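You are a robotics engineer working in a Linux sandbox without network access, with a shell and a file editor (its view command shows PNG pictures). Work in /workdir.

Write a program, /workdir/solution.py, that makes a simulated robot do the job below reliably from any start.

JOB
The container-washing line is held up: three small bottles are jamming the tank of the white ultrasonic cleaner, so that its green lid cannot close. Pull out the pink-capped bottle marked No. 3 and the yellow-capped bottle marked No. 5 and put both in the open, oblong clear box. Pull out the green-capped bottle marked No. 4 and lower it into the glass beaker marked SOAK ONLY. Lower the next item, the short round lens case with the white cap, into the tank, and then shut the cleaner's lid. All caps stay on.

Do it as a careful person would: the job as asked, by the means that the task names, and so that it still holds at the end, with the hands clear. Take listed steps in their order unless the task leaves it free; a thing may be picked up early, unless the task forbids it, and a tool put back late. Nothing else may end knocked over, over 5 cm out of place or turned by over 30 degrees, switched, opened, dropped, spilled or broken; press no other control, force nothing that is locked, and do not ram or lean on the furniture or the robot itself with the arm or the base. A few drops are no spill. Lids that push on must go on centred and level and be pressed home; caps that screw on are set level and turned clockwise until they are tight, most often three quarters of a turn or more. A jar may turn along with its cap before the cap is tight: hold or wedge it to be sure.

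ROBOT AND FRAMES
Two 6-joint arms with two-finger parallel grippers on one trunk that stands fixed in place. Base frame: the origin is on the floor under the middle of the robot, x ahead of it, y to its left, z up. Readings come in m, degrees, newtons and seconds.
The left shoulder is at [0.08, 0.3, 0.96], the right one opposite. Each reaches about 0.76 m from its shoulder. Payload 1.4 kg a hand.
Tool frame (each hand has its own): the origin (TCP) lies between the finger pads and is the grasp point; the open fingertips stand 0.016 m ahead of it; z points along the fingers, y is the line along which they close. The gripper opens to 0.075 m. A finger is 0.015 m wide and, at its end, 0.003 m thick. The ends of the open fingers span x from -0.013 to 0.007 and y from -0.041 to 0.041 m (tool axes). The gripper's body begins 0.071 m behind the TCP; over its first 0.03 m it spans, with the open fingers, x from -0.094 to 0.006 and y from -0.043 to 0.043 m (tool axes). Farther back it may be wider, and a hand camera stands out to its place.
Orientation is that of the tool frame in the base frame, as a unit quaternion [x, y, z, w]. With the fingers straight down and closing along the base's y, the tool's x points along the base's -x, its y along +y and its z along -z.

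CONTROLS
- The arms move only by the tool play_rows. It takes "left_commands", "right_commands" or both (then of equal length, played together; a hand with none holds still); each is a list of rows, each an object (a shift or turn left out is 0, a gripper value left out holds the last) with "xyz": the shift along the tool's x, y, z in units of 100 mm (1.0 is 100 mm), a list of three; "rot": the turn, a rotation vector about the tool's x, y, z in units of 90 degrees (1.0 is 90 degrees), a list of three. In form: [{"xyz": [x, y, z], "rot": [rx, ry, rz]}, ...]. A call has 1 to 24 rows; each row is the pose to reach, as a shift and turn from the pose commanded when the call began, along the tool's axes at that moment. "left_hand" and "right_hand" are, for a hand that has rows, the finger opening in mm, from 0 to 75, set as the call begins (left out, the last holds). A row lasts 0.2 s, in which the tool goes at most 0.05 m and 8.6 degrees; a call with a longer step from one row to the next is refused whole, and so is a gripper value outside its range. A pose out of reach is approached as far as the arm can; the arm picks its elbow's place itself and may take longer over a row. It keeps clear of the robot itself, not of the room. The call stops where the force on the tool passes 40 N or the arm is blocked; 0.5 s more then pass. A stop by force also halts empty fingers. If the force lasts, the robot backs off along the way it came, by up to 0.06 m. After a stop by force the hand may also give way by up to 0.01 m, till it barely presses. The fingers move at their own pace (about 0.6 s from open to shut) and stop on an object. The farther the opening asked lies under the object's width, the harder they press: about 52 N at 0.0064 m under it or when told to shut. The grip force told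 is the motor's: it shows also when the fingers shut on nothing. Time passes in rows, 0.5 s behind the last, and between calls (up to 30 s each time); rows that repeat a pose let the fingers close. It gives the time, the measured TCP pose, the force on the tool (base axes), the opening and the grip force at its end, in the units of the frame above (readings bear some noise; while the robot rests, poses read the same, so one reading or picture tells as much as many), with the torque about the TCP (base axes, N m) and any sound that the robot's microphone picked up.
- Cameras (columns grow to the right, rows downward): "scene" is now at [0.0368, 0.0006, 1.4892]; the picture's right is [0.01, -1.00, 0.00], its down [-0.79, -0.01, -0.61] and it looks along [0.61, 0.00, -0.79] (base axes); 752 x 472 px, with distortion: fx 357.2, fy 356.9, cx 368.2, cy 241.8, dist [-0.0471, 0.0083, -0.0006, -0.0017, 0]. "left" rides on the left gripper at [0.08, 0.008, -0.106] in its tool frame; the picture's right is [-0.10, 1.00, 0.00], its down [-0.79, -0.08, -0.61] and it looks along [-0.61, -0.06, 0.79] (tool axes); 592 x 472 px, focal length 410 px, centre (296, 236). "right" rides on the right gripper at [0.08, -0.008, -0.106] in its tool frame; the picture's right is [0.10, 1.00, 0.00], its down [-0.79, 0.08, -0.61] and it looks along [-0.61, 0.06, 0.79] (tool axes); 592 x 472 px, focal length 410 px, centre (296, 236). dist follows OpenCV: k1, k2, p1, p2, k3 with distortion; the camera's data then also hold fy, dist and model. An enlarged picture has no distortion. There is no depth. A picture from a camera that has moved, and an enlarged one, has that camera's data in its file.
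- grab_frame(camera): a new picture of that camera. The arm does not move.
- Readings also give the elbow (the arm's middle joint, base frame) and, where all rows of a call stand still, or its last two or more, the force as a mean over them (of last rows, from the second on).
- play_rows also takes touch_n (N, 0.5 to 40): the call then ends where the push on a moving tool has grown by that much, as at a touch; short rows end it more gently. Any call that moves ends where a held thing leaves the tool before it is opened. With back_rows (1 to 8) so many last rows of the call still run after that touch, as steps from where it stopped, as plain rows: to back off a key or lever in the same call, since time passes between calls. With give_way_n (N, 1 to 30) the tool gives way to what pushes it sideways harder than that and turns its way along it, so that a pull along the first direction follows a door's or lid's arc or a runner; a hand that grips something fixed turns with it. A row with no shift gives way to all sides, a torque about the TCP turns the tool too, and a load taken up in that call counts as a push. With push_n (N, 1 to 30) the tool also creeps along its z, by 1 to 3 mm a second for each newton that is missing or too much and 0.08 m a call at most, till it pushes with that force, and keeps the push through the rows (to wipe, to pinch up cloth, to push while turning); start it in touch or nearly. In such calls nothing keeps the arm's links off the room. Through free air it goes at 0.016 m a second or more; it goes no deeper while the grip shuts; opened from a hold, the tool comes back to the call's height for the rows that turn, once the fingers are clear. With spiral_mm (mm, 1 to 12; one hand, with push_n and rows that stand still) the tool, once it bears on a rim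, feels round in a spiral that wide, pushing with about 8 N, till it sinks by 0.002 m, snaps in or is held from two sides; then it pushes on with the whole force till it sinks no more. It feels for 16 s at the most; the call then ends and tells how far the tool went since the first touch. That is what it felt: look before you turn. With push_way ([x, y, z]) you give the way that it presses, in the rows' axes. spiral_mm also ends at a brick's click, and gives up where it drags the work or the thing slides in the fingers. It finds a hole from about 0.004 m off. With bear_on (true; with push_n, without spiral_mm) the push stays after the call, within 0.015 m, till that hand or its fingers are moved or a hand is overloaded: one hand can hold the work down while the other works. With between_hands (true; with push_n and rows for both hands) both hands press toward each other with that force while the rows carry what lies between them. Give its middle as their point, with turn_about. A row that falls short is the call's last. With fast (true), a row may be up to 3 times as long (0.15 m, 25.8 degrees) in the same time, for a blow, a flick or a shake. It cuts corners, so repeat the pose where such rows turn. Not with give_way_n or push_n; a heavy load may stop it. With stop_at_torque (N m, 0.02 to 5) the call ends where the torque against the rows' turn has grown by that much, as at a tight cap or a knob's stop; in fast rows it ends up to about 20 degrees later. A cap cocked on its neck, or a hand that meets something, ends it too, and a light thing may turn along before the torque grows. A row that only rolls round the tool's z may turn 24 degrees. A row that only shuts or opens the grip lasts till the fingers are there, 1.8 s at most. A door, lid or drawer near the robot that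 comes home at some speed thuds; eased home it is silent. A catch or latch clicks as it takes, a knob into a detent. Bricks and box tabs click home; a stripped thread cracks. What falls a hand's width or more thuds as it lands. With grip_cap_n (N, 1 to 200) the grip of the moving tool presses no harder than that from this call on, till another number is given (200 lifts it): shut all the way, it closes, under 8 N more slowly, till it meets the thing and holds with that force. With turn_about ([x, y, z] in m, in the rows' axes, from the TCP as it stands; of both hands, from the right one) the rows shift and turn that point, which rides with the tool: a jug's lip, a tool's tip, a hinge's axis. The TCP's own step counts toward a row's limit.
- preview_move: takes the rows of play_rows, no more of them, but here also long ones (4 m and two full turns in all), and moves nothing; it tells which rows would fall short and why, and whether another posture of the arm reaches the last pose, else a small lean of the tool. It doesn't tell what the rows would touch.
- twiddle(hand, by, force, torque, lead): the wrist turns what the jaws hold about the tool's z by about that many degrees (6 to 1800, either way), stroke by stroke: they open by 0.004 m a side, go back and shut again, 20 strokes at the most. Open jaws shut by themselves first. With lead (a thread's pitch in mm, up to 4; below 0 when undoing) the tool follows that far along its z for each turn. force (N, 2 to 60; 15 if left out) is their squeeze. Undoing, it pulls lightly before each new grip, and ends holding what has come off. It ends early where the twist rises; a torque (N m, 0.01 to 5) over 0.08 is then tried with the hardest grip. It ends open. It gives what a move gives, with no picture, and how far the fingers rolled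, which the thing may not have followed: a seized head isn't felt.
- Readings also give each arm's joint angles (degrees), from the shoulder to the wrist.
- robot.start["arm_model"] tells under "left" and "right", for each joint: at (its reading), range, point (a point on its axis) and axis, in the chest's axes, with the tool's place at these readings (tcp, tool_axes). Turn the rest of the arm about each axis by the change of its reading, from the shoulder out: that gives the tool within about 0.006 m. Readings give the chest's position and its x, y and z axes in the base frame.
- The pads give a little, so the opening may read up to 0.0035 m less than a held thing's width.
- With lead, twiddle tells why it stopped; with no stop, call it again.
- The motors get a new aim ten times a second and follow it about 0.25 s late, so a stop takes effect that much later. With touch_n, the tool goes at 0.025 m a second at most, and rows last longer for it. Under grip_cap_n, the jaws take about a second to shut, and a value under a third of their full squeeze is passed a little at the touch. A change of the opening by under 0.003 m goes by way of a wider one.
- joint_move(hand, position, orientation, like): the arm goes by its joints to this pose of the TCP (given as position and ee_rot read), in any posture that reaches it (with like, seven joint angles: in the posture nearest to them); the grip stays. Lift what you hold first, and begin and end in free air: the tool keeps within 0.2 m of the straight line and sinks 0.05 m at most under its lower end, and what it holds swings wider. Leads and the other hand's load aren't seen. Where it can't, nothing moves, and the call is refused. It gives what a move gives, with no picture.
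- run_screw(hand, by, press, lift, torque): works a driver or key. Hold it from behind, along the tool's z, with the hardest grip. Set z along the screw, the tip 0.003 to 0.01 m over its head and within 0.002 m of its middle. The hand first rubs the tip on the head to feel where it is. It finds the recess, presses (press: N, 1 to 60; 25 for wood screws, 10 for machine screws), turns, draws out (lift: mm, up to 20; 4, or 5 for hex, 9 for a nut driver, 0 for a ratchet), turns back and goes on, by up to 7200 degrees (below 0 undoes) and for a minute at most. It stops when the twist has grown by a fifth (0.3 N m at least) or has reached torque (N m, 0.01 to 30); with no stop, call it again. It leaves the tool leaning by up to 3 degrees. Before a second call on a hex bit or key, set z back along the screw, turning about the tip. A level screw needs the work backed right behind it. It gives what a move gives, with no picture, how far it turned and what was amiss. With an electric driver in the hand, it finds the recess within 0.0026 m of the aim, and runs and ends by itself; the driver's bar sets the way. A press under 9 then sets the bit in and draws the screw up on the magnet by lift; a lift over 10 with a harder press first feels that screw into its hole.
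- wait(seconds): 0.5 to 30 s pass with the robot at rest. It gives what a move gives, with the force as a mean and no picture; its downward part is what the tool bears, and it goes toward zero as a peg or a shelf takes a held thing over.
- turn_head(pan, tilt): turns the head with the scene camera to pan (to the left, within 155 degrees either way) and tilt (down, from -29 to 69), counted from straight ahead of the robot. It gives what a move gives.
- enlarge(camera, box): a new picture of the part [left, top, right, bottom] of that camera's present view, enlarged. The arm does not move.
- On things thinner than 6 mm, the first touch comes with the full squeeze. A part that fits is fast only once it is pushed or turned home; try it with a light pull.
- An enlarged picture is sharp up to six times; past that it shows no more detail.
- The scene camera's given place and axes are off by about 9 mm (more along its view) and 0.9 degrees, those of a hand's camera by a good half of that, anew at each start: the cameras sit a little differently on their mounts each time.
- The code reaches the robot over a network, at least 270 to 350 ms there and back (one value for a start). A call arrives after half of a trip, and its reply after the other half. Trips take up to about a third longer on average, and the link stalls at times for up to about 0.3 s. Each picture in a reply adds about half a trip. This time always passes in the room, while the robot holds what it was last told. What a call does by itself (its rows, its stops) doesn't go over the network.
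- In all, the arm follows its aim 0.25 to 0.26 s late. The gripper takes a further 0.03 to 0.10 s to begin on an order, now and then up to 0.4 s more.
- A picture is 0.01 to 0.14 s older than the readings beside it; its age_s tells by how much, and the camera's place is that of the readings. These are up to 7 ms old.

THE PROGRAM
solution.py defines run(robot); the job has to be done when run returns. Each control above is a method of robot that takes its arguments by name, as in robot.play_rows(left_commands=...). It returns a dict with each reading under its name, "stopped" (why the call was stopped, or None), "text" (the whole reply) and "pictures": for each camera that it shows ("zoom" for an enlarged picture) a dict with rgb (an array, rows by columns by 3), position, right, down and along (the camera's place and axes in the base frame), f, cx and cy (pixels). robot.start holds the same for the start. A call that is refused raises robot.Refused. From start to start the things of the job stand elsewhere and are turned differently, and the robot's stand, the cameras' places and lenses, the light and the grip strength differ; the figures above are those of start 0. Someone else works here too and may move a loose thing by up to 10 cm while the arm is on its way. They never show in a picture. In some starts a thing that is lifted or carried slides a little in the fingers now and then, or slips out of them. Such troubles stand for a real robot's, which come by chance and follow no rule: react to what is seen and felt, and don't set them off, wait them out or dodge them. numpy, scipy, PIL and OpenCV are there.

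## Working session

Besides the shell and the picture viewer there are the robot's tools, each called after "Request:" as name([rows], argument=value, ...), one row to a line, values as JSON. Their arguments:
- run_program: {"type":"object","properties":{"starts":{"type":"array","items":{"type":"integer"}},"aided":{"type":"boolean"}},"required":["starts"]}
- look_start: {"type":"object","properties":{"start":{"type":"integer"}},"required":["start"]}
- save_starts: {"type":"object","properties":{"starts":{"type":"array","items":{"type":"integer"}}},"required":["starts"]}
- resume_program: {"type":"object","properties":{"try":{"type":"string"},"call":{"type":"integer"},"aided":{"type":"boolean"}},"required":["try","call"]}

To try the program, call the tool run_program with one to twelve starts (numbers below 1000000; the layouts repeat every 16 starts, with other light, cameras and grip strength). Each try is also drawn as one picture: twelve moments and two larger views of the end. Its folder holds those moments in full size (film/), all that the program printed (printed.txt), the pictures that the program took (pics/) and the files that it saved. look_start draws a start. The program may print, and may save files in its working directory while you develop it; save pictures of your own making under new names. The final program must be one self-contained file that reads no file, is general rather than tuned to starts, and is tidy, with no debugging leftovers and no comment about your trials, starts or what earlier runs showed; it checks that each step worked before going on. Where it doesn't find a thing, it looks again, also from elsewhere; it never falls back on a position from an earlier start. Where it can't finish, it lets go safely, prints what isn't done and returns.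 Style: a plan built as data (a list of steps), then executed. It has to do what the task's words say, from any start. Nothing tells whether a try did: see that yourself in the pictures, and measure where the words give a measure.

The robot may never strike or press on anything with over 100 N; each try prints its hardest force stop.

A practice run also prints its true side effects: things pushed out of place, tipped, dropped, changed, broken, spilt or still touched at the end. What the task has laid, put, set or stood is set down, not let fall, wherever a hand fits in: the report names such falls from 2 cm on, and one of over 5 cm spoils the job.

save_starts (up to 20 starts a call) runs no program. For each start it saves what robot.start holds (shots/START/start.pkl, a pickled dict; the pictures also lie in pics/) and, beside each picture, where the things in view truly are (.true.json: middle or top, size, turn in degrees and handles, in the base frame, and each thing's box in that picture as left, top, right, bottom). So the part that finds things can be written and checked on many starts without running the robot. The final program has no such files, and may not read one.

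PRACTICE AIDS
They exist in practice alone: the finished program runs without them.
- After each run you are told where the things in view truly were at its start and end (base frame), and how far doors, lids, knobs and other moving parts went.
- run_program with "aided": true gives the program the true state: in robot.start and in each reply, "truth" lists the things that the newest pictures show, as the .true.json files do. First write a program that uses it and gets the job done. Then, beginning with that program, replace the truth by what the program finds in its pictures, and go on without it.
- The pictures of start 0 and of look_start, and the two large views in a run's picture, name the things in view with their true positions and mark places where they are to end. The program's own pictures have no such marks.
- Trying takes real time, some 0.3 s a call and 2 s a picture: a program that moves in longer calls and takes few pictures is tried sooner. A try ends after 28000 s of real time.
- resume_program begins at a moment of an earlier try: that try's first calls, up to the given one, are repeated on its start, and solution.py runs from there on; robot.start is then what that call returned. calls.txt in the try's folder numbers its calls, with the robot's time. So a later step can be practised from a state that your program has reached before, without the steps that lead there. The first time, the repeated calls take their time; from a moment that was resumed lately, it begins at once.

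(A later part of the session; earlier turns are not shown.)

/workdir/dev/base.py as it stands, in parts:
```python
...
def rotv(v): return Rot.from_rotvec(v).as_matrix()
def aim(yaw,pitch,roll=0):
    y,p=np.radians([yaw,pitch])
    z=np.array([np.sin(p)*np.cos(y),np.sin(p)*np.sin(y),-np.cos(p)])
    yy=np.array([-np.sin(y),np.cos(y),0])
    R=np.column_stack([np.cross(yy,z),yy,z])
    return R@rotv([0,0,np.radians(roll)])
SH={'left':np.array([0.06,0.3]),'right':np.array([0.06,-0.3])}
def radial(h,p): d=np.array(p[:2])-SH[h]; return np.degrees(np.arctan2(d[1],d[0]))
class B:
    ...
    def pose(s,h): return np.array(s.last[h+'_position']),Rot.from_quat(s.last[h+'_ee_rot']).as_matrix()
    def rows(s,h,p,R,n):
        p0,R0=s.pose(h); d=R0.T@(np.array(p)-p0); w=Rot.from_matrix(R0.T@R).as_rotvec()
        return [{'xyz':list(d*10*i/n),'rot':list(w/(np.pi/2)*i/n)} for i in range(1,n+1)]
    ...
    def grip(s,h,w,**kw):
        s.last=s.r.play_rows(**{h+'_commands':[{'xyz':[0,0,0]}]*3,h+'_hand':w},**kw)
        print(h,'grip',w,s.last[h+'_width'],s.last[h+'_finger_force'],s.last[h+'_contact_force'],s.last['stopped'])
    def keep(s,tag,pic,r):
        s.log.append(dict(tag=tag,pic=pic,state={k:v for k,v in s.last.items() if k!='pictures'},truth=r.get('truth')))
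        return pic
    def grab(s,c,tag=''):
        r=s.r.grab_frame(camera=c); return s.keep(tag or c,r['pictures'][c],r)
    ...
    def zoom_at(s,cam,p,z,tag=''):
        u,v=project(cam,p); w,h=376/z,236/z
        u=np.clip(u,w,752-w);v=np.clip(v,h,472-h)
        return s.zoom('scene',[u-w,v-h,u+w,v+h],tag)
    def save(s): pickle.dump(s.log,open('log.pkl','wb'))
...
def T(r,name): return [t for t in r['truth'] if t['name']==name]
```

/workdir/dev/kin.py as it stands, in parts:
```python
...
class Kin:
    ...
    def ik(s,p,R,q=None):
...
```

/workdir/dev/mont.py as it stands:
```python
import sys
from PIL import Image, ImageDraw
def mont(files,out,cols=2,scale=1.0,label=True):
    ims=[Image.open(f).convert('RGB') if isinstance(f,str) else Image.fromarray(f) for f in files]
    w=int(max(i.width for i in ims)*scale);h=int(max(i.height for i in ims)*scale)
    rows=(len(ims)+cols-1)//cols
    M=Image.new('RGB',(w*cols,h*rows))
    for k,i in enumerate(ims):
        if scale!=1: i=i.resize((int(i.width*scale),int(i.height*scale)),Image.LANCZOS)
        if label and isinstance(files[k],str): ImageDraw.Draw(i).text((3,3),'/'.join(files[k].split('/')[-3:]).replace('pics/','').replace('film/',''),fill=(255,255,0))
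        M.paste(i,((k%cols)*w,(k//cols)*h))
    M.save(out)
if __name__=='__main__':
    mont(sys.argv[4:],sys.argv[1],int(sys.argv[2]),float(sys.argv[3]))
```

```bash
cd /workdir; python3 -c "import matplotlib" ; cat > /tmp/a.py <<'E'
import sys; sys.path.insert(0,'dev')
from base import *
from kin import Kin
np.set_printoptions(linewidth=200,suppress=True,precision=2)
log,am=pickle.load(open('runs/005_start2/log.pkl','rb'))
h='left';K=Kin(am[h]);q=None;qp=None
for e in log[:100]:
    p,R=e['cmd'][h]; q=K.ik(p,R,q); qm=np.array(e['r'][h+'_joint angles'])[K.k]
    pm=np.array(e['r'][h+'_position'])
    fk=K.fk(np.radians(qm))[0]
    if e['tag'] in('s1',) : qp=q; continue
    print(e['tag'].ljust(4),np.round(p*1000),'e',np.round((pm-p)*1000,1),'dq',np.round(np.degrees(q-qp)[:4],1) if qp is not None else '','qe',np.round(qm-np.degrees(q),1),'fk',np.round((fk-pm)*1000,0),e['r'][h+'_contact_force']); qp=q
E
python3 /tmp/a.py
```

```text
     [398. 300. 986.] e [-1.6 -1.2 -4.2] dq  qe [ 0.2  0.2  0.8 -0.3 -0.1  0. ] fk [-0. -0.  0.] [-6.5, 0.2, -4.1]
big  [620. 160. 990.] e [-2.  -1.2  8.3] dq [ 13.8   6.    5.3 -66. ] qe [ 0.1 -1.   0.1  0.3 -0.1  0.6] fk [-0.  0. -0.] [-2.5, 1.1, 0.2]
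wait [620. 160. 990.] e [-2.1 -1.4  7.4] dq [0. 0. 0. 0.] qe [ 0.1 -0.9  0.1  0.3 -0.1  0.6] fk [-0.  1. -0.] [-0.8, 1.1, 0.5]
wait [620. 160. 990.] e [-2.1 -1.5  7.1] dq [0. 0. 0. 0.] qe [ 0.1 -0.9  0.1  0.3 -0.1  0.6] fk [-0.  1. -0.] [-2.0, 1.6, 0.8]
s2   [620. 160. 992.] e [-2.  -1.   5.3] dq [ 0.  -0.  -0.4  0.5] qe [ 0.1 -0.9  0.5 -0.2 -0.2  0.6] fk [-0. -0. -0.] [-6.1, 1.7, -3.1]
s2   [620. 160. 994.] e [-2.  -1.2  3.2] dq [ 0.  -0.  -0.4  0.4] qe [ 0.1 -0.8  0.9 -0.6 -0.1  0.6] fk [-0.  0. -0.] [-4.9, 1.1, -1.7]
s2   [620. 160. 996.] e [-1.6 -0.7  2.6] dq [ 0.  -0.  -0.4  0.4] qe [-0.  -0.8  0.9 -0.7 -0.2  0.5] fk [0. 0. 1.] [-4.9, 0.9, -2.3]
s2   [620. 160. 998.] e [-1.5 -0.7  2.1] dq [-0.  -0.  -0.4  0.4] qe [ 0.1 -0.8  1.  -0.9 -0.1  0.5] fk [-0. -0.  0.] [-5.5, 1.5, -2.2]
s2   [ 620.  160. 1000.] e [-1.1 -0.4  2.9] dq [-0.  -0.  -0.4  0.4] qe [-0.  -0.7  0.9 -0.8 -0.2  0.4] fk [0. 0. 0.] [-6.2, 1.1, -1.8]
s2   [ 620.  160. 1002.] e [-0.8  0.   2.9] dq [-0.  -0.  -0.4  0.4] qe [-0.  -0.6  0.8 -0.9 -0.2  0.4] fk [ 0. -0. -0.] [-5.5, 0.5, -2.2]
s2   [ 620.  160. 1000.] e [-0.6 -0.4  4.1] dq [ 0.   0.   0.4 -0.4] qe [-0.  -0.7  0.4 -0.4 -0.2  0.4] fk [ 0. -0.  1.] [-4.7, 2.1, -1.8]
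s2   [620. 160. 998.] e [-0.6 -0.7  6. ] dq [-0.   0.   0.4 -0.4] qe [-0.  -0.6 -0.   0.  -0.1  0.4] fk [ 0.  1. -0.] [-3.7, 1.1, 0.4]
s2   [620. 160. 996.] e [-0.6 -0.8  8.2] dq [-0.   0.   0.4 -0.4] qe [ 0.1 -0.7 -0.3  0.4 -0.1  0.4] fk [-0. -0.  0.] [4.6, -1.1, 3.1]
s2   [620. 160. 994.] e [-0.2  0.   8.5] dq [-0.   0.   0.4 -0.4] qe [-0.  -0.6 -0.5  0.6 -0.2  0.4] fk [-0. -0.  0.] [-0.8, -0.3, 1.1]
s2   [620. 160. 992.] e [-1.3  0.3  5.8] dq [-0.   0.   0.4 -0.4] qe [-0.1 -0.7 -0.   0.3 -0.2  0.3] fk [0. 1. 0.] [4.6, -1.6, 3.2]
s2   [620. 160. 990.] e [-1.3 -1.1  5.8] dq [-0.   0.   0.4 -0.4] qe [ 0.1 -0.7  0.1  0.2 -0.1  0.4] fk [-0.  0.  0.] [-1.3, 1.5, 1.0]
s2   [620. 160. 988.] e [-1.  -0.1  7.6] dq [-0.   0.   0.4 -0.4] qe [-0.  -0.7 -0.3  0.6 -0.2  0.3] fk [-0. -0. -0.] [-0.6, -0.1, 1.2]
s2   [620. 160. 986.] e [-1.6  0.   6.8] dq [-0.   0.   0.4 -0.4] qe [-0.  -0.7 -0.1  0.5 -0.2  0.4] fk [-0. -0. -1.] [0.2, 0.2, 2.6]
s2   [620. 160. 984.] e [-1.1 -0.6  7.7] dq [-0.   0.1  0.4 -0.4] qe [-0.  -0.8 -0.2  0.3 -0.2  0.3] fk [0. 0. 0.] [-0.1, 0.8, 2.1]
s2   [620. 160. 982.] e [-1.7  0.3  6.8] dq [-0.   0.1  0.4 -0.4] qe [-0.  -0.8  0.1  0.3 -0.2  0.3] fk [ 0. -0.  0.] [0.1, -0.7, 2.2]
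s2   [620. 160. 980.] e [-0.4 -0.4  7.1] dq [-0.   0.1  0.4 -0.4] qe [-0.  -0.7 -0.3  0.4 -0.2  0.3] fk [-0.  0.  1.] [-1.9, 0.7, 2.6]
s2   [620. 160. 978.] e [ 0.1 -0.7  9.4] dq [-0.   0.1  0.4 -0.4] qe [-0.  -0.8 -0.6  0.5 -0.1  0.3] fk [0. 1. 1.] [0.3, 0.2, 1.7]
s2   [620. 160. 980.] e [ 0.  -0.9  7.5] dq [-0.  -0.1 -0.4  0.4] qe [ 0.1 -0.7 -0.2  0.2 -0.1  0.4] fk [-0. -0.  0.] [-1.9, 0.5, 0.9]
s2   [620. 160. 982.] e [-0.2 -0.9  5.6] dq [-0.  -0.1 -0.4  0.4] qe [ 0.1 -0.6  0.1 -0.2 -0.1  0.3] fk [-0. -0.  0.] [-4.0, 0.8, -1.4]
s2   [620. 160. 984.] e [ 0.  -0.1  3.6] dq [-0.  -0.1 -0.4  0.4] qe [-0.  -0.6  0.5 -0.6 -0.2  0.3] fk [-0. -0.  0.] [-2.4, 0.0, -0.1]
s2   [620. 160. 986.] e [-1.2 -0.5  0.9] dq [-0.  -0.1 -0.4  0.4] qe [-0.  -0.5  0.9 -0.8 -0.1  0.3] fk [ 0.  1. -0.] [-2.6, -0.3, -2.2]
s2   [620. 160. 988.] e [-1.5  0.  -1.3] dq [-0.  -0.  -0.4  0.4] qe [-0.  -0.5  1.2 -1.  -0.2  0.3] fk [ 0. -0.  0.] [-3.9, 1.6, -1.7]
s2   [620. 160. 990.] e [-1.5  0.5 -1.2] dq [-0.  -0.  -0.4  0.4] qe [-0.  -0.4  1.  -0.7 -0.2  0.3] fk [ 0. -1.  0.] [-2.8, 1.1, -1.9]
s0   [622. 160. 990.] e [-2.3  0.1  1.1] dq [-0.   0.5 -0.7  0.2] qe [-0.1 -0.8  1.3 -0.8 -0.2  0.3] fk [-0.  1. -0.] [-5.0, 0.9, -2.1]
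s0   [624. 160. 990.] e [-2.5 -0.9  3.8] dq [-0.   0.5 -0.7  0.3] qe [ 0.1 -1.1  1.2 -0.8 -0.2  0.3] fk [0. 0. 0.] [-6.4, 1.4, -2.0]
s0   [626. 160. 990.] e [-2.1 -1.   4.3] dq [-0.   0.5 -0.7  0.3] qe [ 0.1 -1.   1.1 -0.8 -0.2  0.3] fk [-0. -0. -0.] [-5.9, 1.5, -1.6]
s0   [628. 160. 990.] e [-2.6 -0.9  4.5] dq [-0.   0.5 -0.7  0.3] qe [ 0.1 -1.2  1.3 -0.9 -0.2  0.3] fk [0. 0. 1.] [-5.2, 1.3, -1.3]
s0   [630. 160. 990.] e [-2.2 -0.9  3.6] dq [-0.   0.5 -0.8  0.3] qe [ 0.1 -1.1  1.2 -0.9 -0.2  0.3] fk [-0. -0.  1.] [-5.5, 1.0, -1.7]
s0   [632. 160. 990.] e [-1.7 -1.4  3.2] dq [-0.   0.5 -0.8  0.3] qe [ 0.1 -1.   1.3 -1.1 -0.2  0.3] fk [-0. -1.  0.] [-6.5, 0.9, -1.7]
s0   [630. 160. 990.] e [-0.1 -1.9  3.9] dq [ 0.  -0.5  0.7 -0.3] qe [ 0.1 -0.5  0.5 -0.9 -0.2  0.3] fk [ 0. -0. -0.] [4.8, -1.6, 2.2]
s0   [628. 160. 990.] e [ 1.5 -1.7  2.4] dq [ 0.  -0.5  0.8 -0.3] qe [ 0.1 -0.  -0.1 -0.5 -0.2  0.3] fk [-0. -0.  0.] [2.7, -0.6, 0.9]
s0   [626. 160. 990.] e [ 2.2 -1.3  0.2] dq [ 0.  -0.5  0.7 -0.3] qe [ 0.   0.4 -0.5 -0.3 -0.2  0.3] fk [ 0. -0.  1.] [9.3, -2.2, 2.2]
s0   [624. 160. 990.] e [ 0.4 -0.3 -8.2] dq [ 0.  -0.5  0.7 -0.3] qe [-0.   0.8  0.   0.  -0.2  0.3] fk [-0. -0. -0.] [8.5, -1.4, 0.5]
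s0   [622. 160. 990.] e [-0.1 -0.7 -7.3] dq [ 0.  -0.5  0.7 -0.3] qe [ 0.   0.7 -0.1  0.2 -0.1  0.3] fk [0. 0. 1.] [7.7, -2.3, 0.6]
s0   [620. 160. 990.] e [-0.2 -1.3 -7.4] dq [ 0.  -0.5  0.7 -0.3] qe [ 0.1  0.9 -0.2  0.4 -0.1  0.3] fk [ 0.  0. -0.] [5.0, -1.3, 2.2]
s0   [618. 160. 990.] e [ 0.   0.8 -7.9] dq [ 0.  -0.5  0.7 -0.2] qe [-0.2  0.8 -0.1  0.3 -0.2  0.3] fk [ 0.  0. -0.] [9.9, -3.0, 1.2]
s0   [616. 160. 990.] e [ 0.3  0.2 -7.5] dq [ 0.  -0.5  0.7 -0.2] qe [-0.   0.8 -0.2  0.3 -0.1  0.3] fk [-0. -0.  1.] [7.0, -1.4, 1.7]
s0   [614. 160. 990.] e [-0.4  0.4 -8.1] dq [ 0.  -0.5  0.7 -0.2] qe [-0.1  0.7 -0.   0.3 -0.1  0.3] fk [ 0. -0.  0.] [7.0, -1.9, 0.8]
s0   [612. 160. 990.] e [-0.3  0.4 -8.1] dq [ 0.  -0.5  0.7 -0.2] qe [-0.1  0.8 -0.   0.3 -0.1  0.3] fk [-0.  0. -0.] [5.1, -0.7, 0.6]
s0   [610. 160. 990.] e [ 0.2  0.9 -8.3] dq [ 0.  -0.5  0.7 -0.2] qe [-0.2  1.  -0.2  0.3 -0.1  0.3] fk [ 0.  0. -0.] [6.3, -0.9, 1.7]
s0   [608. 160. 990.] e [ 0.6  0.7 -6.8] dq [ 0.  -0.4  0.7 -0.2] qe [-0.1  0.8 -0.4  0.5 -0.1  0.3] fk [-0. -0.  1.] [6.0, -0.9, 1.4]
s0   [610. 160. 990.] e [-1.5  0.6 -7. ] dq [-0.   0.4 -0.7  0.2] qe [-0.1  0.5  0.3  0.3 -0.1  0.3] fk [ 0.  0. -0.] [2.2, 0.8, -0.1]
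s0   [612. 160. 990.] e [-2.8  0.3 -5.8] dq [-0.   0.5 -0.7  0.2] qe [-0.   0.   0.8  0.  -0.1  0.3] fk [0. 0. 0.] [-4.0, 1.1, -2.5]
s0   [614. 160. 990.] e [-1.8  0.   0.6] dq [-0.   0.5 -0.7  0.2] qe [ 0.  -0.4  0.5 -0.2 -0.1  0.3] fk [ 0. -0.  0.] [-5.1, 0.7, -2.3]
s0   [616. 160. 990.] e [-2.6 -0.2  2.6] dq [-0.   0.5 -0.7  0.2] qe [ 0.1 -0.8  0.9 -0.4 -0.1  0.3] fk [-0. -0. -0.] [-5.1, 0.9, -1.9]
s0   [618. 160. 990.] e [-1.2 -0.4  3.3] dq [-0.   0.5 -0.7  0.2] qe [ 0.  -0.8  0.7 -0.6 -0.1  0.3] fk [-0.  0.  0.] [-10.2, 2.5, -2.1]
s0   [620. 160. 990.] e [-1.3 -1.5  4.5] dq [-0.   0.5 -0.7  0.2] qe [ 0.1 -0.7  0.5 -0.5 -0.1  0.3] fk [0. 1. 0.] [-5.9, 0.8, -2.4]
rand [621. 183. 972.] e [ 0.2 -1.8 -7.9] dq [ -2.2  -2.4  10.2 -11.5] qe [ 0.2  1.  -0.5  0.5 -0.2 -0. ] fk [-0. -0. -0.] [5.5, -3.3, 0.3]
wait [621. 183. 972.] e [ 0.1 -1.6 -7.9] dq [0. 0. 0. 0.] qe [ 0.1  1.  -0.5  0.5 -0.2 -0. ] fk [ 0.  0. -0.] [5.9, -1.1, -0.5]
rand [ 611.  156. 1006.] e [ 0.3  2.3 -6. ] dq [  2.8   0.6 -11.8  15.5] qe [-0.3  0.1  1.1 -1.1 -0.2 -0. ] fk [ 0.  0. -0.] [-1.3, 0.5, -1.5]
rand [ 622.  136. 1003.] e [0.4 2.1 3.2] dq [ 1.6  3.4 -3.7 -0.7] qe [-0.2 -0.4  0.3 -0.3 -0.2 -0. ] fk [-0. -0.  0.] [-5.0, 2.5, -1.0]
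rand [611. 174. 980.] e [ 0.9 -1.3 -8.5] dq [-3.4 -3.9 10.7 -6.1] qe [ 0.1  1.1 -0.3  0.1 -0.2 -0. ] fk [-0. -0. -0.] [6.6, -1.4, 0.6]
rand [602. 155. 975.] e [ 1.   1.5 -7.8] dq [ 2.1 -0.   0.1  1.4] qe [-0.3  1.  -0.2  0.1 -0.2 -0. ] fk [ 0.  0. -0.] [1.2, 0.3, -2.5]
wait [602. 155. 975.] e [ 1.1  1.4 -7.5] dq [0. 0. 0. 0.] qe [-0.3  0.9 -0.2  0.1 -0.2 -0. ] fk [0. 0. 0.] [1.8, -0.2, -1.8]
rand [633. 149. 989.] e [-2.5  1.1  5.1] dq [-0.2  3.4 -4.4 -4.7] qe [-0.1 -0.9  0.5  0.2 -0.1 -0. ] fk [ 0.  0. -0.] [-2.2, 0.8, 1.2]
rand [643. 171. 992.] e [-1.6 -1.2  4.1] dq [ -2.3   5.1 -12.7  13.2] qe [ 0.1 -1.   1.1 -1.   0.   0.1] fk [ 0. -0. -0.] [-13.1, 2.6, -3.1]
rand [603. 183. 991.] e [-1.  -3.2 -5.9] dq [-0.3 -9.5 14.2 -3.4] qe [ 0.4  0.5  0.1 -0.   0.1 -0. ] fk [ 0. -0.  0.] [6.2, -1.6, 1.6]
rand [626. 174. 996.] e [-0.6  0.4  7.8] dq [ 0.5  1.6  0.9 -8.9] qe [-0.1 -0.8 -0.   0.2  0.1 -0. ] fk [-0.  1. -0.] [-5.2, 0.6, 0.4]
wait [626. 174. 996.] e [-1.1 -0.3  7. ] dq [0. 0. 0. 0.] qe [ 0.  -0.8 -0.   0.2  0.1 -0. ] fk [0. 0. 0.] [0.8, 0.2, 2.3]
rand [597. 161. 988.] e [ -1.1   1.4 -10.5] dq [ 1.9 -1.4 -0.8  9. ] qe [-0.1  0.5  0.9 -0.7  0.   0.1] fk [ 0. -1.  1.] [0.4, 1.3, -2.4]
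rand [627. 178. 995.] e [-0.4  0.3  2.7] dq [-2.3  4.9 -8.   1.5] qe [ 0.  -0.5  0.5 -0.5 -0.1 -0. ] fk [-0. -1.  0.] [4.5, -1.0, 1.9]
rand [637. 160. 991.] e [-0.5  2.9  7.9] dq [ 1.4  0.6  2.6 -7.2] qe [-0.3 -0.9  0.1  0.1 -0.1 -0.1] fk [ 0.  0. -0.] [-0.3, 0.7, 1.4]
rand [602. 176. 999.] e [ 0.6 -1.2 -6.1] dq [-0.7 -9.1 11.9 -3.1] qe [ 0.   0.8 -0.4  0.4 -0.2 -0.1] fk [0. 0. 0.] [5.7, -1.9, 1.3]
wait [602. 176. 999.] e [ 0.6 -1.  -6.3] dq [0. 0. 0. 0.] qe [ 0.   0.8 -0.3  0.4 -0.1 -0.1] fk [-0.  0. -0.] [3.6, -2.3, 1.1]
rand [605. 175. 975.] e [-0.9 -0.2  3.7] dq [ 0.   4.7 -5.1  6.1] qe [-0.  -0.7  0.6 -0.5 -0.1 -0. ] fk [-0.  0. -0.] [-5.7, 1.9, -1.9]
rand [ 638.  178. 1009.] e [-2.6 -1.3  5.4] dq [ -1.    5.  -13.5   5.4] qe [ 0.2 -1.   0.7 -0.2 -0.1 -0.1] fk [-0. -0.  0.] [-12.9, 1.7, -4.0]
rand [609. 135. 997.] e [ 0.3  1.1 -6.6] dq [ 4.8 -5.6 12.7 -9. ] qe [-0.1  0.9 -0.8  1.   0.  -0. ] fk [ 0. -0.  0.] [5.6, -1.4, 0.8]
big  [480. 200. 980.] e [ 1.6 -5.5  0.6] dq [ -3.3 -23.   26.5   8.3] qe [ 0.7  0.4 -0.6 -0.2  0.3  0.3] fk [0. 0. 0.] [-2.8, 2.2, -2.5]
wait [480. 200. 980.] e [ 0.3 -4.5 -0.6] dq [0. 0. 0. 0.] qe [ 0.6  0.4 -0.6  0.3  0.2  0.2] fk [0. 0. 0.] [0.6, -0.4, -1.6]
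wait [480. 200. 980.] e [ 0.3 -4.5 -0.5] dq [0. 0. 0. 0.] qe [ 0.6  0.4 -0.6  0.3  0.2  0.2] fk [0. 0. 0.] [0.8, 0.4, -0.5]
s2   [480. 200. 982.] e [-0.4 -3.6 -3.1] dq [-0.  -0.1 -0.4  0.5] qe [ 0.5  0.5 -0.2  0.2  0.2  0.2] fk [-0.  0.  0.] [0.4, -0.8, -2.4]Traceback (most recent call last):
  File "<string>", line 1, in <module>
    import matplotlib
ModuleNotFoundError: No module named 'matplotlib'
```

```bash
cd /workdir; cat > dev/show.py <<'E'
import sys; sys.path.insert(0,'dev')
from base import *
from mont import mont
L=pickle.load(open(sys.argv[1]+'/log.pkl','rb'))
if len(sys.argv)==2: print([(i,e['tag']) for i,e in enumerate(L)]); sys.exit()
ims=[]
for i in eval(sys.argv[2]):
    im=L[i]['pic']['rgb'].copy(); cv2.putText(im,f"{i} {L[i]['tag']}",(5,20),0,0.7,(255,255,0),2); ims.append(im)
mont(ims,sys.argv[5] if len(sys.argv)>5 else '/tmp/m.png',int(sys.argv[3]),float(sys.argv[4]))
E
python3 dev/show.py runs/004_start0; python3 dev/show.py runs/004_start2 '[9,10,11,12,18,19,20,21,24,25,27,28,29,30,31]' 4 0.8;  python3 dev/show.py runs/004_start2 '[32,33,34,35,36,37,38,39,40,41,42,43]' 4 0.8 /tmp/m2.png
```

```text
[(0, 'scene'), (1, 'cleaner'), (2, 'box'), (3, 'beaker'), (4, 'case'), (5, 'pre1'), (6, 'pre2'), (7, 'gripped'), (8, 'lifted'), (9, 'over'), (10, 'over2'), (11, 'low'), (12, 'down'), (13, 'released'), (14, 'pre1'), (15, 'pre2'), (16, 'gripped'), (17, 'lifted'), (18, 'over'), (19, 'over2'), (20, 'low'), (21, 'down'), (22, 'released'), (23, 'pre1'), (24, 'pre2'), (25, 'gripped'), (26, 'lifted'), (27, 'over'), (28, 'over2'), (29, 'low'), (30, 'down'), (31, 'released'), (32, 'pre1'), (33, 'pre2'), (34, 'gripped'), (35, 'over'), (36, 'over2'), (37, 'low'), (38, 'down'), (39, 'released'), (40, 'lid1'), (41, 'lid2'), (42, 'lid3'), (43, 'lid4'), (44, 'scene'),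 (45, 'scene'), (46, 'scene'), (47, 'lid5'), (48, 'scene')]
```

View /tmp/m.png

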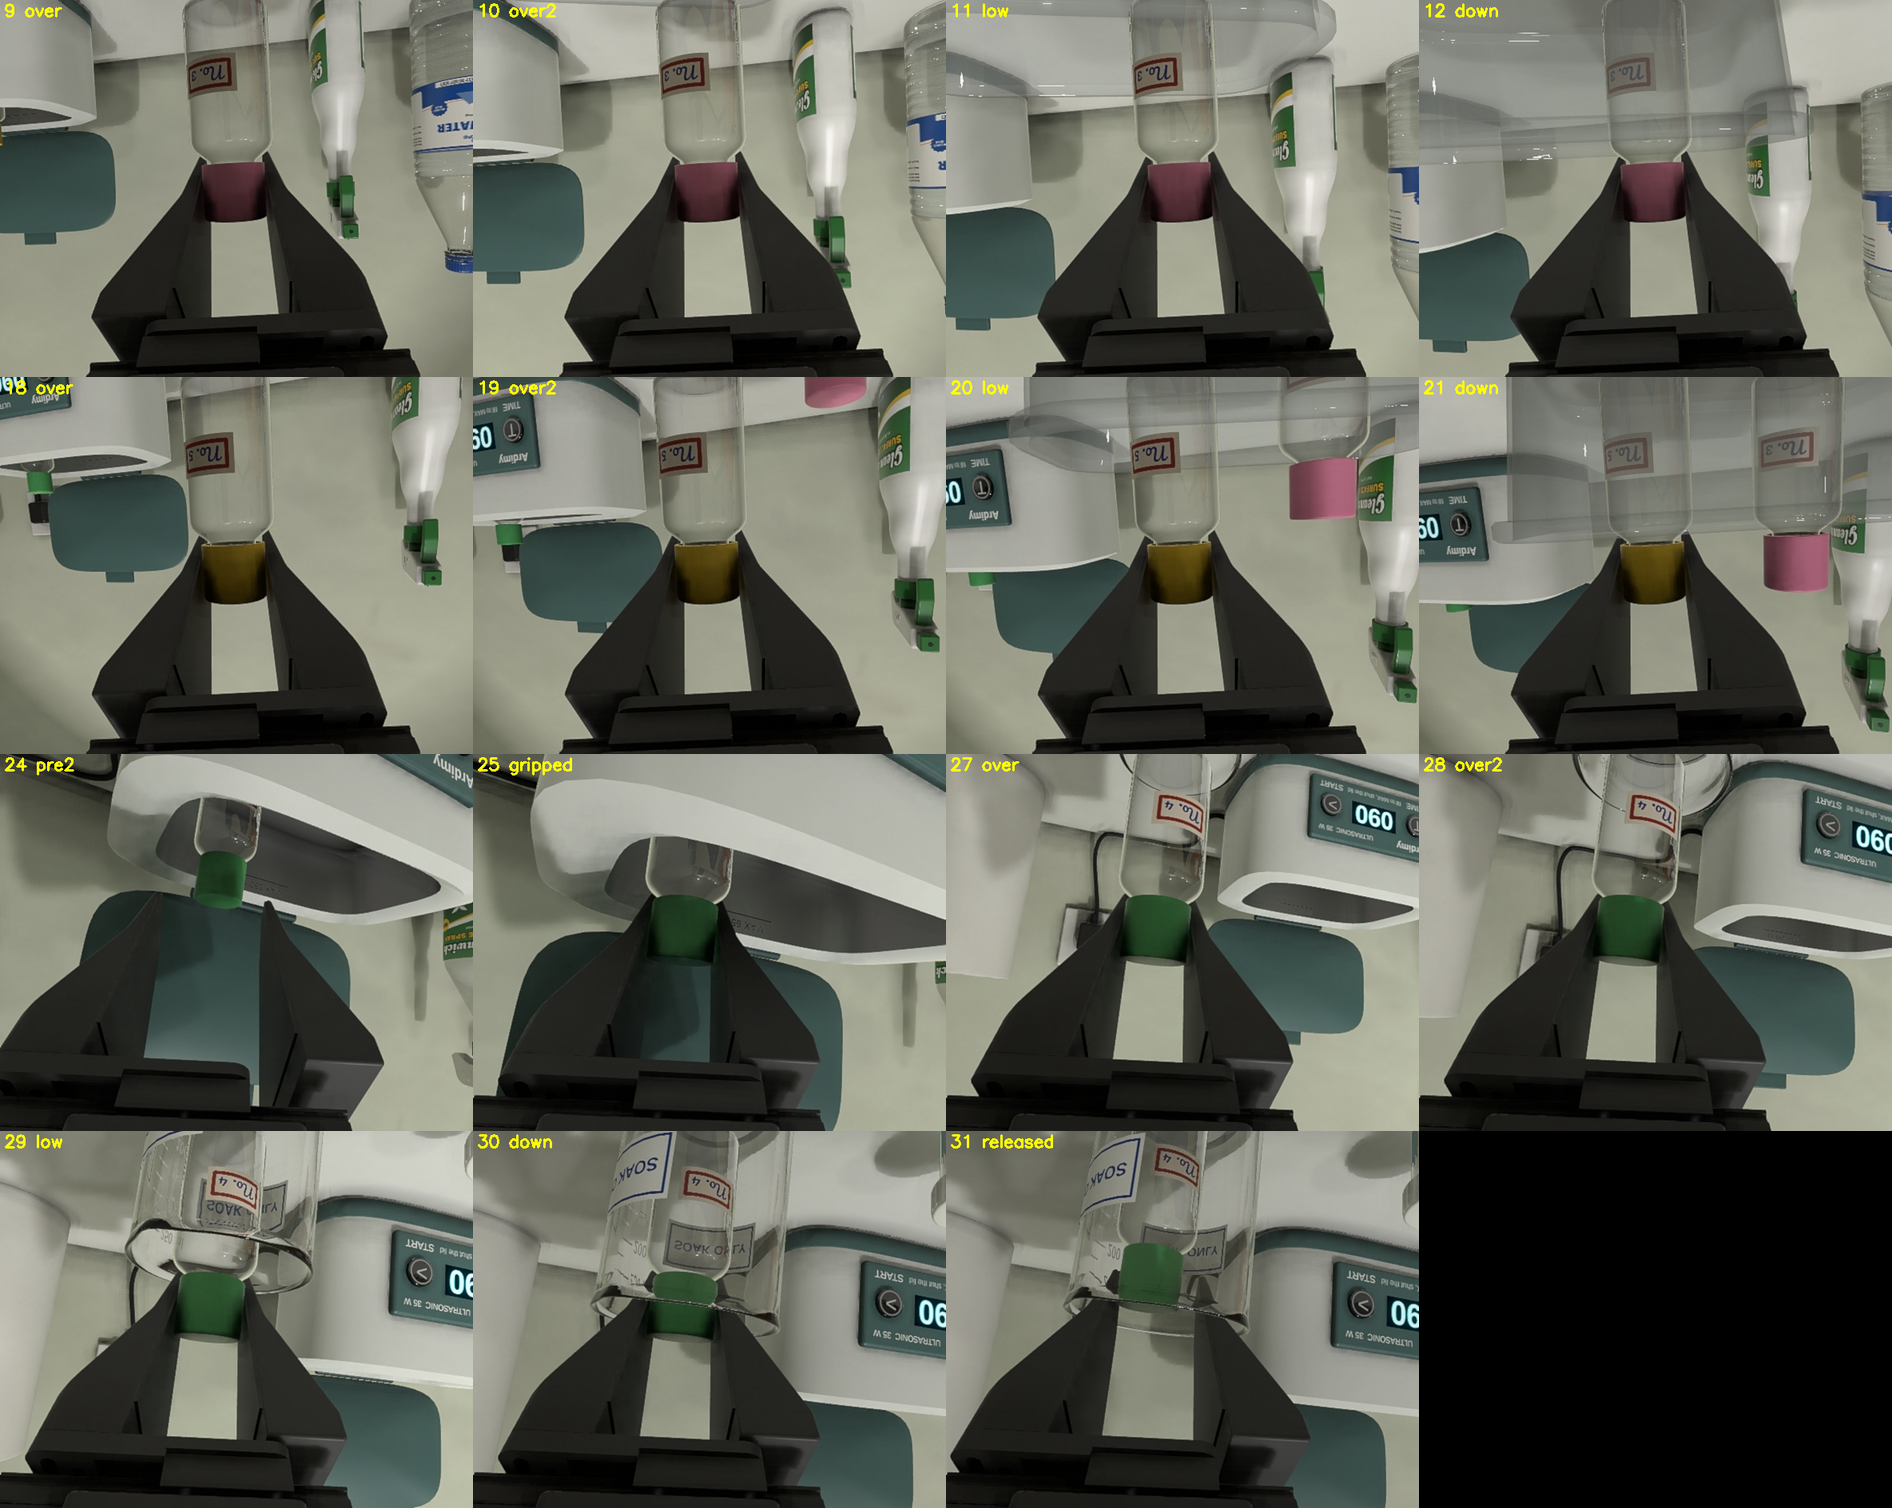

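View /tmp/m2.png

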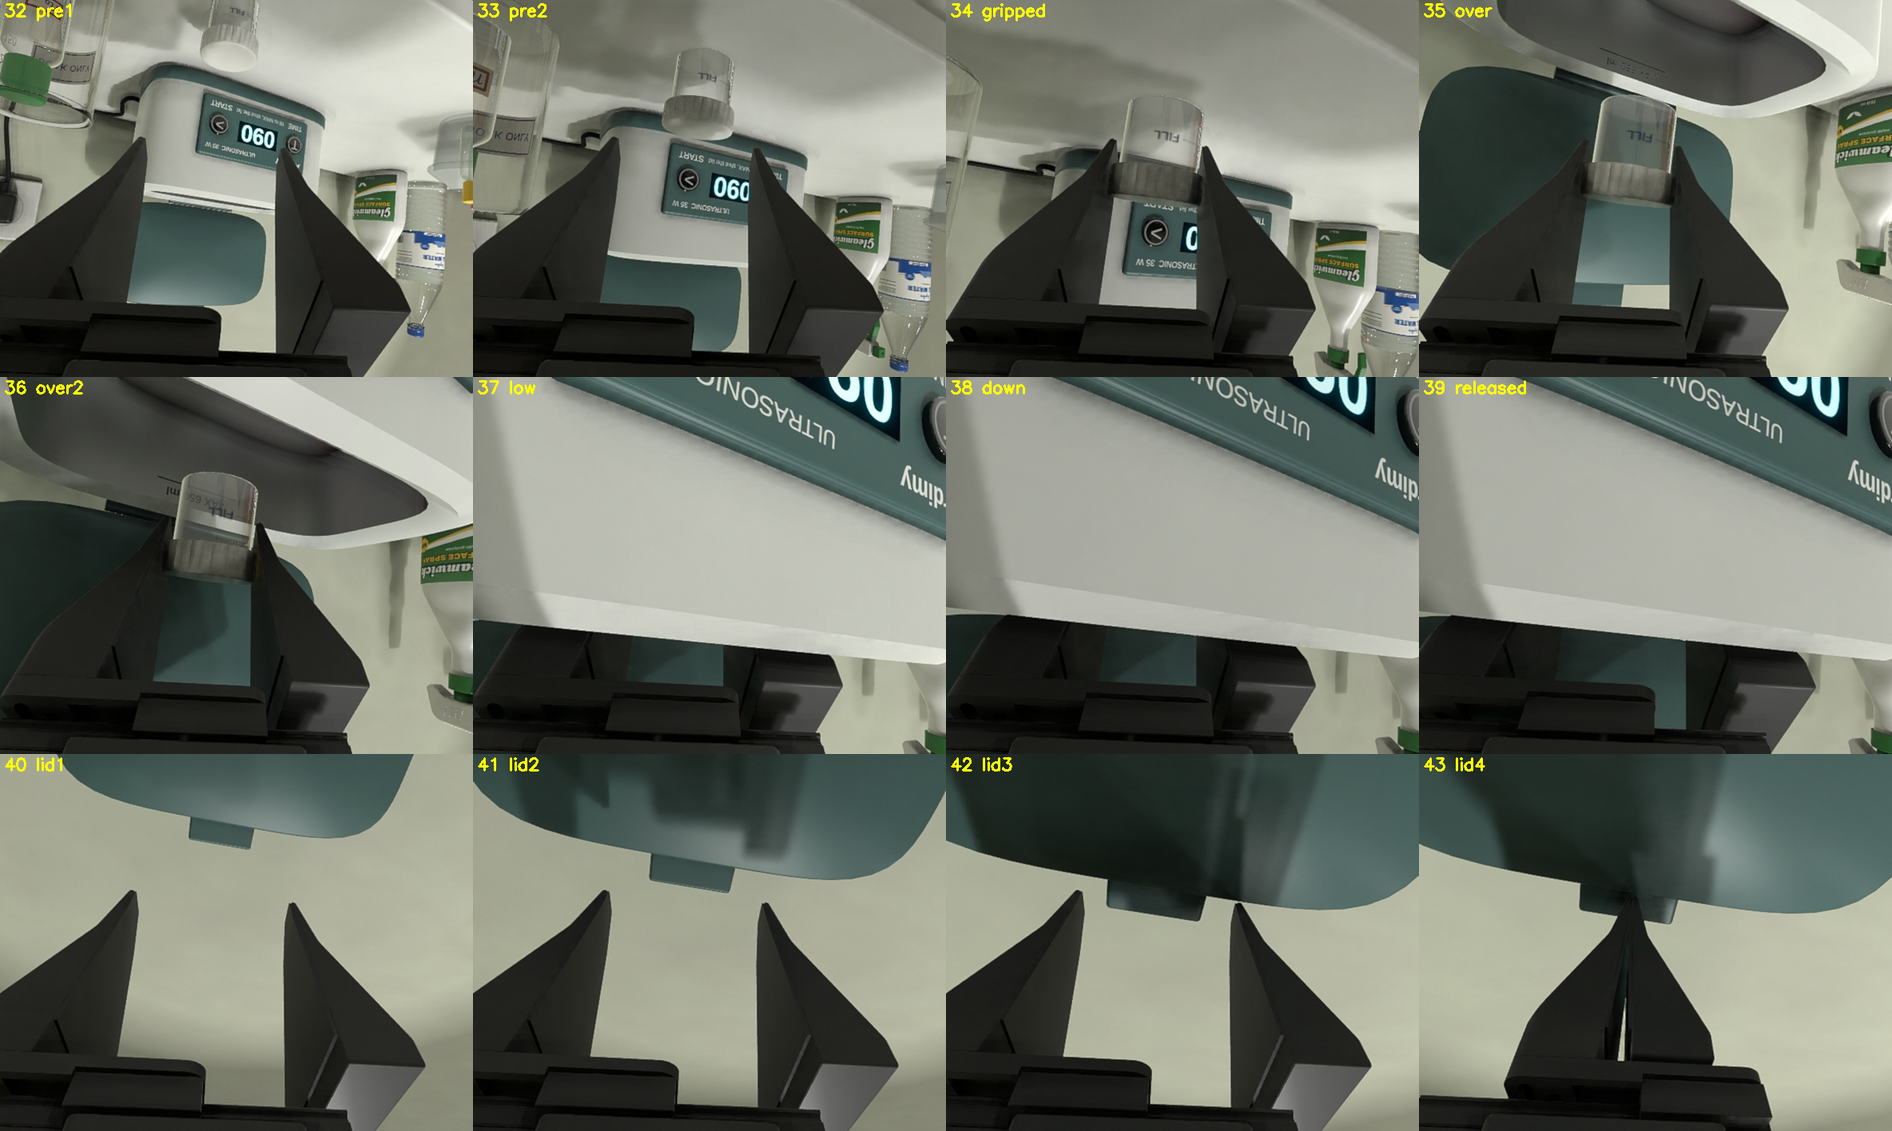

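```bash
cd /workdir; cat > dev/motion.py <<'E'
SLACK = np.radians([0.2, 0.87, 0.7, 0.55, 0.12, 0.0])
SAG = np.radians([0.0, 0.0, 0.35, -0.2, 0.0, 0.0])
LEVER = np.array([0.55, 0.55, 0.42, 0.24, 0.2, 0.05])
class Arm:
    def __init__(s, b, side):
        s.b=b; s.side=side; s.kin=Kin(b.r.start['arm_model'][side]); s.cmd=b.pose(side)
        s.qc=s.kin.ik(*s.cmd); s.sag=SAG.copy()
    def q(s):
        q=np.radians(np.array(s.b.last[s.side+'_joint angles'])[s.kin.k])
        return s.kin.ik(*s.b.pose(s.side),q)
    def play(s,path,step,grip=None,**kw):
        p0,R0=s.b.pose(s.side); q=s.q(); qs=[q]
        for p,R in path:
            w=Rot.from_matrix(R0.T@R).as_rotvec()
            n=int(max(1,np.ceil(np.linalg.norm(p-p0)/step),np.ceil(np.linalg.norm(w)/np.radians(5.5))))
            for t in np.arange(1,n+1)/n:
                q1=s.kin.ik(p0+(p-p0)*t,R0@rotv(w*t),q)
                if q1 is None: print('UNREACHABLE',p0+(p-p0)*t); continue
                q=q1; qs.append(q)
            p0,R0=p,R
        qs.append(qs[-1])
        at=qs[0].copy(); qc=s.qc.copy(); way=np.zeros(6); cmds=[]
        for q in qs[1:]:
            go=np.abs(q-at)*LEVER>0.0006; go[5]=True
            way[go]=np.sign(q-at)[go]; at[go]=q[go]
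            qc=np.where(go,q+way*SLACK-s.sag,qc); cmds.append(qc)
        if grip is not None: kw[s.side+'_hand']=grip
        for i in range(0,len(cmds),24):
            p0,R0=s.cmd; rows=[]
            for qc in cmds[i:i+24]:
                p,R=s.kin.fk(qc)[:2]
                rows.append({'xyz':list(R0.T@(p-p0)*10),'rot':list(Rot.from_matrix(R0.T@R).as_rotvec()/(np.pi/2))})
            s.b.last=s.b.r.play_rows(**{s.side+'_commands':rows},**kw); s.cmd=(p,R); s.qc=qc
            if s.b.last['stopped']:
                print('STOP',s.b.last['text']); s.cmd=s.b.pose(s.side); s.qc=s.q(); return False
        err=s.q()-s.qc
        moved=(np.abs(qs[-1]-qs[max(0,len(qs)-6)])>np.radians(0.5))
        s.b.mlog.append((s.side,np.degrees(qs[-1]),np.degrees(qs[-1]-qs[max(0,len(qs)-4)]),way.copy(),np.degrees(err)))
        s.sag[moved]+=0.25*(err+way*SLACK-s.sag)[moved]
        return True
    def go(s,p,R=None,step=0.03,tol=None,via=(),grip=None,**kw):
        p=np.array(p,float)
        if R is None: R=s.b.pose(s.side)[1]
        ok=s.play(list(via)+[(p,R)],step,grip,**kw); e=[np.round((s.b.pose(s.side)[0]-p)*1000,1).tolist()]
        for k in range(3):
            if not ok or tol is None or np.linalg.norm(s.b.pose(s.side)[0]-p)<tol: break
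            ok=s.play([(p,R)],step); e.append(np.round((s.b.pose(s.side)[0]-p)*1000,1).tolist())
        L=s.b.last;h=s.side
        print(h,L['time'],np.round(p,3),'err',*e,'F',L[h+'_contact_force'],'w',L[h+'_width'],[l for l in L['text'].split('\n') if 'sound' in l or 'heard' in l or 'micro' in l] or '')
        return ok
E
cat > dev/e4.py <<'E'
def pitch_for(r,z,m=0.0):
    for th in range(25,91):
        t=np.radians(th)
        hz=z-0.96+0.24*np.cos(t)+0.044*np.sin(t); hx=r-0.02-0.24*np.sin(t)+0.044*np.cos(t)
        if np.hypot(hx,hz)<0.507-m: return th
    return 90
def rad(h,p): return np.linalg.norm(np.array(p[:2])-SH[h])
def near(r,name,p):
    t=T(r,name)
    return min(t,key=lambda t:np.linalg.norm(np.array(t['centre'])-p)) if t else None
def run(robot):
    b=B(robot); b.mlog=[]
    try: job(robot,b)
    finally:
        b.save(); pickle.dump((b.mlog,robot.start['arm_model']),open('mlog.pkl','wb'))
def job(robot,b):
    s=robot.start; A={h:Arm(b,h) for h in SH}
    for h in SH: b.keep('start',s['pictures'][h],s)
    park={'left':(np.array([0.27,0.42,1.0]),aim(25,25)),'right':(np.array([0.27,-0.42,1.0]),aim(-25,25))}
    for h in SH:
        p,R=b.pose(h); A[h].go(*park[h],via=[(p+[0,0,0.08],R)])
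    b.last=robot.turn_head(pan=0,tilt=52); cam=b.grab('scene'); tr={'truth':b.log[-1]['truth']}
    c=np.array(T(tr,'ultrasonic cleaner')[0]['centre'])-[0.002,0,0]
    box=T(tr,'travel box')[0]; bk=T(tr,'soaking beaker')[0]; lc=T(tr,'lens case cap')[0]
    b.zoom_at(cam,c+[0.02,0,0.07],3,'cleaner');b.zoom_at(cam,box['centre'],3,'box');b.zoom_at(cam,bk['centre'],3,'beaker');b.zoom_at(cam,lc['centre'],3,'case')
    known={'travel box':box,'soaking beaker':bk,'lens case cap':lc}
    def watch(t):
        for n in known:
            for x in T(t,n):
                d=np.array(x['centre'])-known[n]['centre']
                if np.linalg.norm(d[:2])>0.004 and x['centre'][2]<0.85: print('MOVED',n,np.round(d,3),x.get('yaw'),known[n].get('yaw')); known[n]=x
    def truth(tag,h,name='travel bottle cap'):
        b.grab(h,tag); t={'truth':b.log[-1]['truth']}; p=b.pose(h)[0]; watch(t)
        q=near(t,name,p)
        if q: print('   ',tag,'true-read',np.round((np.array(q['centre'])-p)*1000),'tilt',q.get('tilt'),q['centre'])
        return q
    def pick(h,p,th,w,name):
        R=aim(radial(h,p),th); d=R[:,2]
        A[h].go(p-d*0.09+[0,0,0.0],R,grip=w,via=[(p-d*0.12+[0,0,0.04],R)]); truth('pre1',h,name)
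        if name=='lens case cap': p=np.array(known[name]['centre'])+[0,0,0.003]
        A[h].go(p-d*0.045,R,step=0.012,tol=0.003); truth('pre2',h,name)
        A[h].go(p,R,step=0.008,tol=0.002); b.grip(h,0); truth('gripped',h,name)
    def pull(h,p,th):
        u=np.r_[p[:2]-SH[h],0]/rad(h,p); top=p-u*0.008+[0,0,0.075]
        return A[h].go(top,aim(radial(h,p),max(th,pitch_for(rad(h,top),top[2],-0.004))),step=0.012)
    def put(h,qf,th,w,name='travel bottle cap',hi=1.0):
        q=qf(); u=np.r_[q[:2]-SH[h],0]/rad(h,q)
        v=np.r_[q[:2],hi]; ok=A[h].go(v-u*0.05,aim(radial(h,q),max(th-15,pitch_for(rad(h,v-u*0.05),hi)))); truth('over',h,name)
        if not ok: return
        R=aim(radial(h,q),th)
        ok=A[h].go(q+[0,0,0.1] if name=='travel bottle cap' else q+[0,0,0.07],R); truth('over2',h,name)
        if not ok: return
        b.zoom_at(cam,q,3,'hover'); watch({'truth':b.log[-1]['truth']}); q=qf()
        A[h].go(q+[0,0,0.055],R,step=0.01,tol=0.003); truth('low',h,name)
        A[h].go(q,R,step=0.008); truth('down',h,name)
        b.grip(h,w)
        p=b.pose(h)[0]; A[h].go(p-R[:,2]*0.06+[0,0,0.09],R,via=[(p-R[:,2]*0.02+[0,0,0.03],R)],step=0.015)
    def spot(sp):
        box=known['travel box']
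        a=np.radians(box['yaw']); ax=np.array([np.cos(a),np.sin(a),0]); bc=np.array(box['centre'])
        if ax[:2]@(bc[:2]-SH['left'])<0: ax=-ax
        q=bc+ax*sp; q[2]=0.804+0.077; return q
    for dy,sp in ((0.048,0.03),(0,-0.03)):
        p=np.array([c[0],c[1]+dy,0.940]); q=spot(sp)
        th=max(pitch_for(rad('left',p),0.95),pitch_for(rad('left',q),0.98))
        print('pitch',th); pick('left',p,th,44,'travel bottle cap'); pull('left',p,th); put('left',lambda:spot(sp),th,42)
    A['left'].go(*park['left'])
    p=np.array([c[0],c[1]-0.048,0.940]); q=np.array(bk['centre'])
    th=max(pitch_for(rad('right',p),0.95),pitch_for(rad('right',q),0.98)); print('pitch',th)
    pick('right',p,th,44,'travel bottle cap'); pull('right',p,th); put('right',lambda:np.r_[known['soaking beaker']['centre'][:2],0.882],th,34)
    h='right' if c[1]<0.02 else 'left'
    if h=='left': A['right'].go(*park['right'])
    q=np.array([c[0]+0.008,c[1],0.862+0.036]); p=np.array(known['lens case cap']['centre'])+[0,0,0.003]
    th=pitch_for(rad(h,q),0.97); print('pitch',th)
    A[h].go(p+[-0.06,0,0.15],aim(radial(h,p),th))
    pick(h,p,th,62,'lens case cap'); A[h].go(p+[0,0,0.15]); put(h,lambda:q,th,50,'lens case cap',0.98)
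    piv=np.array([c[0]+0.068,c[1],0.922])
    def tab(ang,r=0.141):
        a=np.radians(ang); return piv+np.array([-np.cos(a),0,np.sin(a)])*r+np.array([np.sin(a),0,np.cos(a)])*0.002
    R=aim(0,88); t=tab(88)
    A[h].go(t-[0.16,0,0.02],aim(0,70),grip=66); b.grab(h,'lid0')
    A[h].go(t-[0.09,0,0],R); b.grab(h,'lid1')
    A[h].go(t-[0.04,0,0],R,tol=0.002,step=0.01); b.grab(h,'lid2')
    A[h].go(t-[0.006,0,0],R,step=0.008,tol=0.002); b.grab(h,'lid3')
    b.grip(h,0,grip_cap_n=15); b.grip(h,0)
    def at(ang):
        R=aim(0,88-(88-ang)*0.3); return tab(ang)-R[:,2]*0.006,R
    for a0,a1 in ((88,45),(45,12),(12,1)):
        angs=np.linspace(a0,a1,8)[1:]
        A[h].go(*at(a1),via=[at(a) for a in angs[:-1]],step=0.01); b.grab(h,'lidarc'); print(T({'truth':b.log[-1]['truth']},'ultrasonic cleaner lid'),b.last[h+'_width'])
    b.grip(h,66); print(b.last['text'].split('\n')[-3:])
    p,R=b.pose(h); A[h].go(*park[h],via=[(p+[-0.03,0,0.01],R),(p+[-0.07,0,0.08],R)]); b.grab('scene','end')
    b.zoom_at(cam,c+[0.02,0,0.07],3,'cleaner_end');b.zoom_at(cam,box['centre'],3,'box_end');b.zoom_at(cam,bk['centre'],3,'beaker_end')
E
(cat dev/base.py; sed -n '/^class Kin/,/^if __name__/p' dev/kin.py | head -n -1; cat dev/motion.py dev/e4.py) > solution.py
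```

```text
(no output)
```

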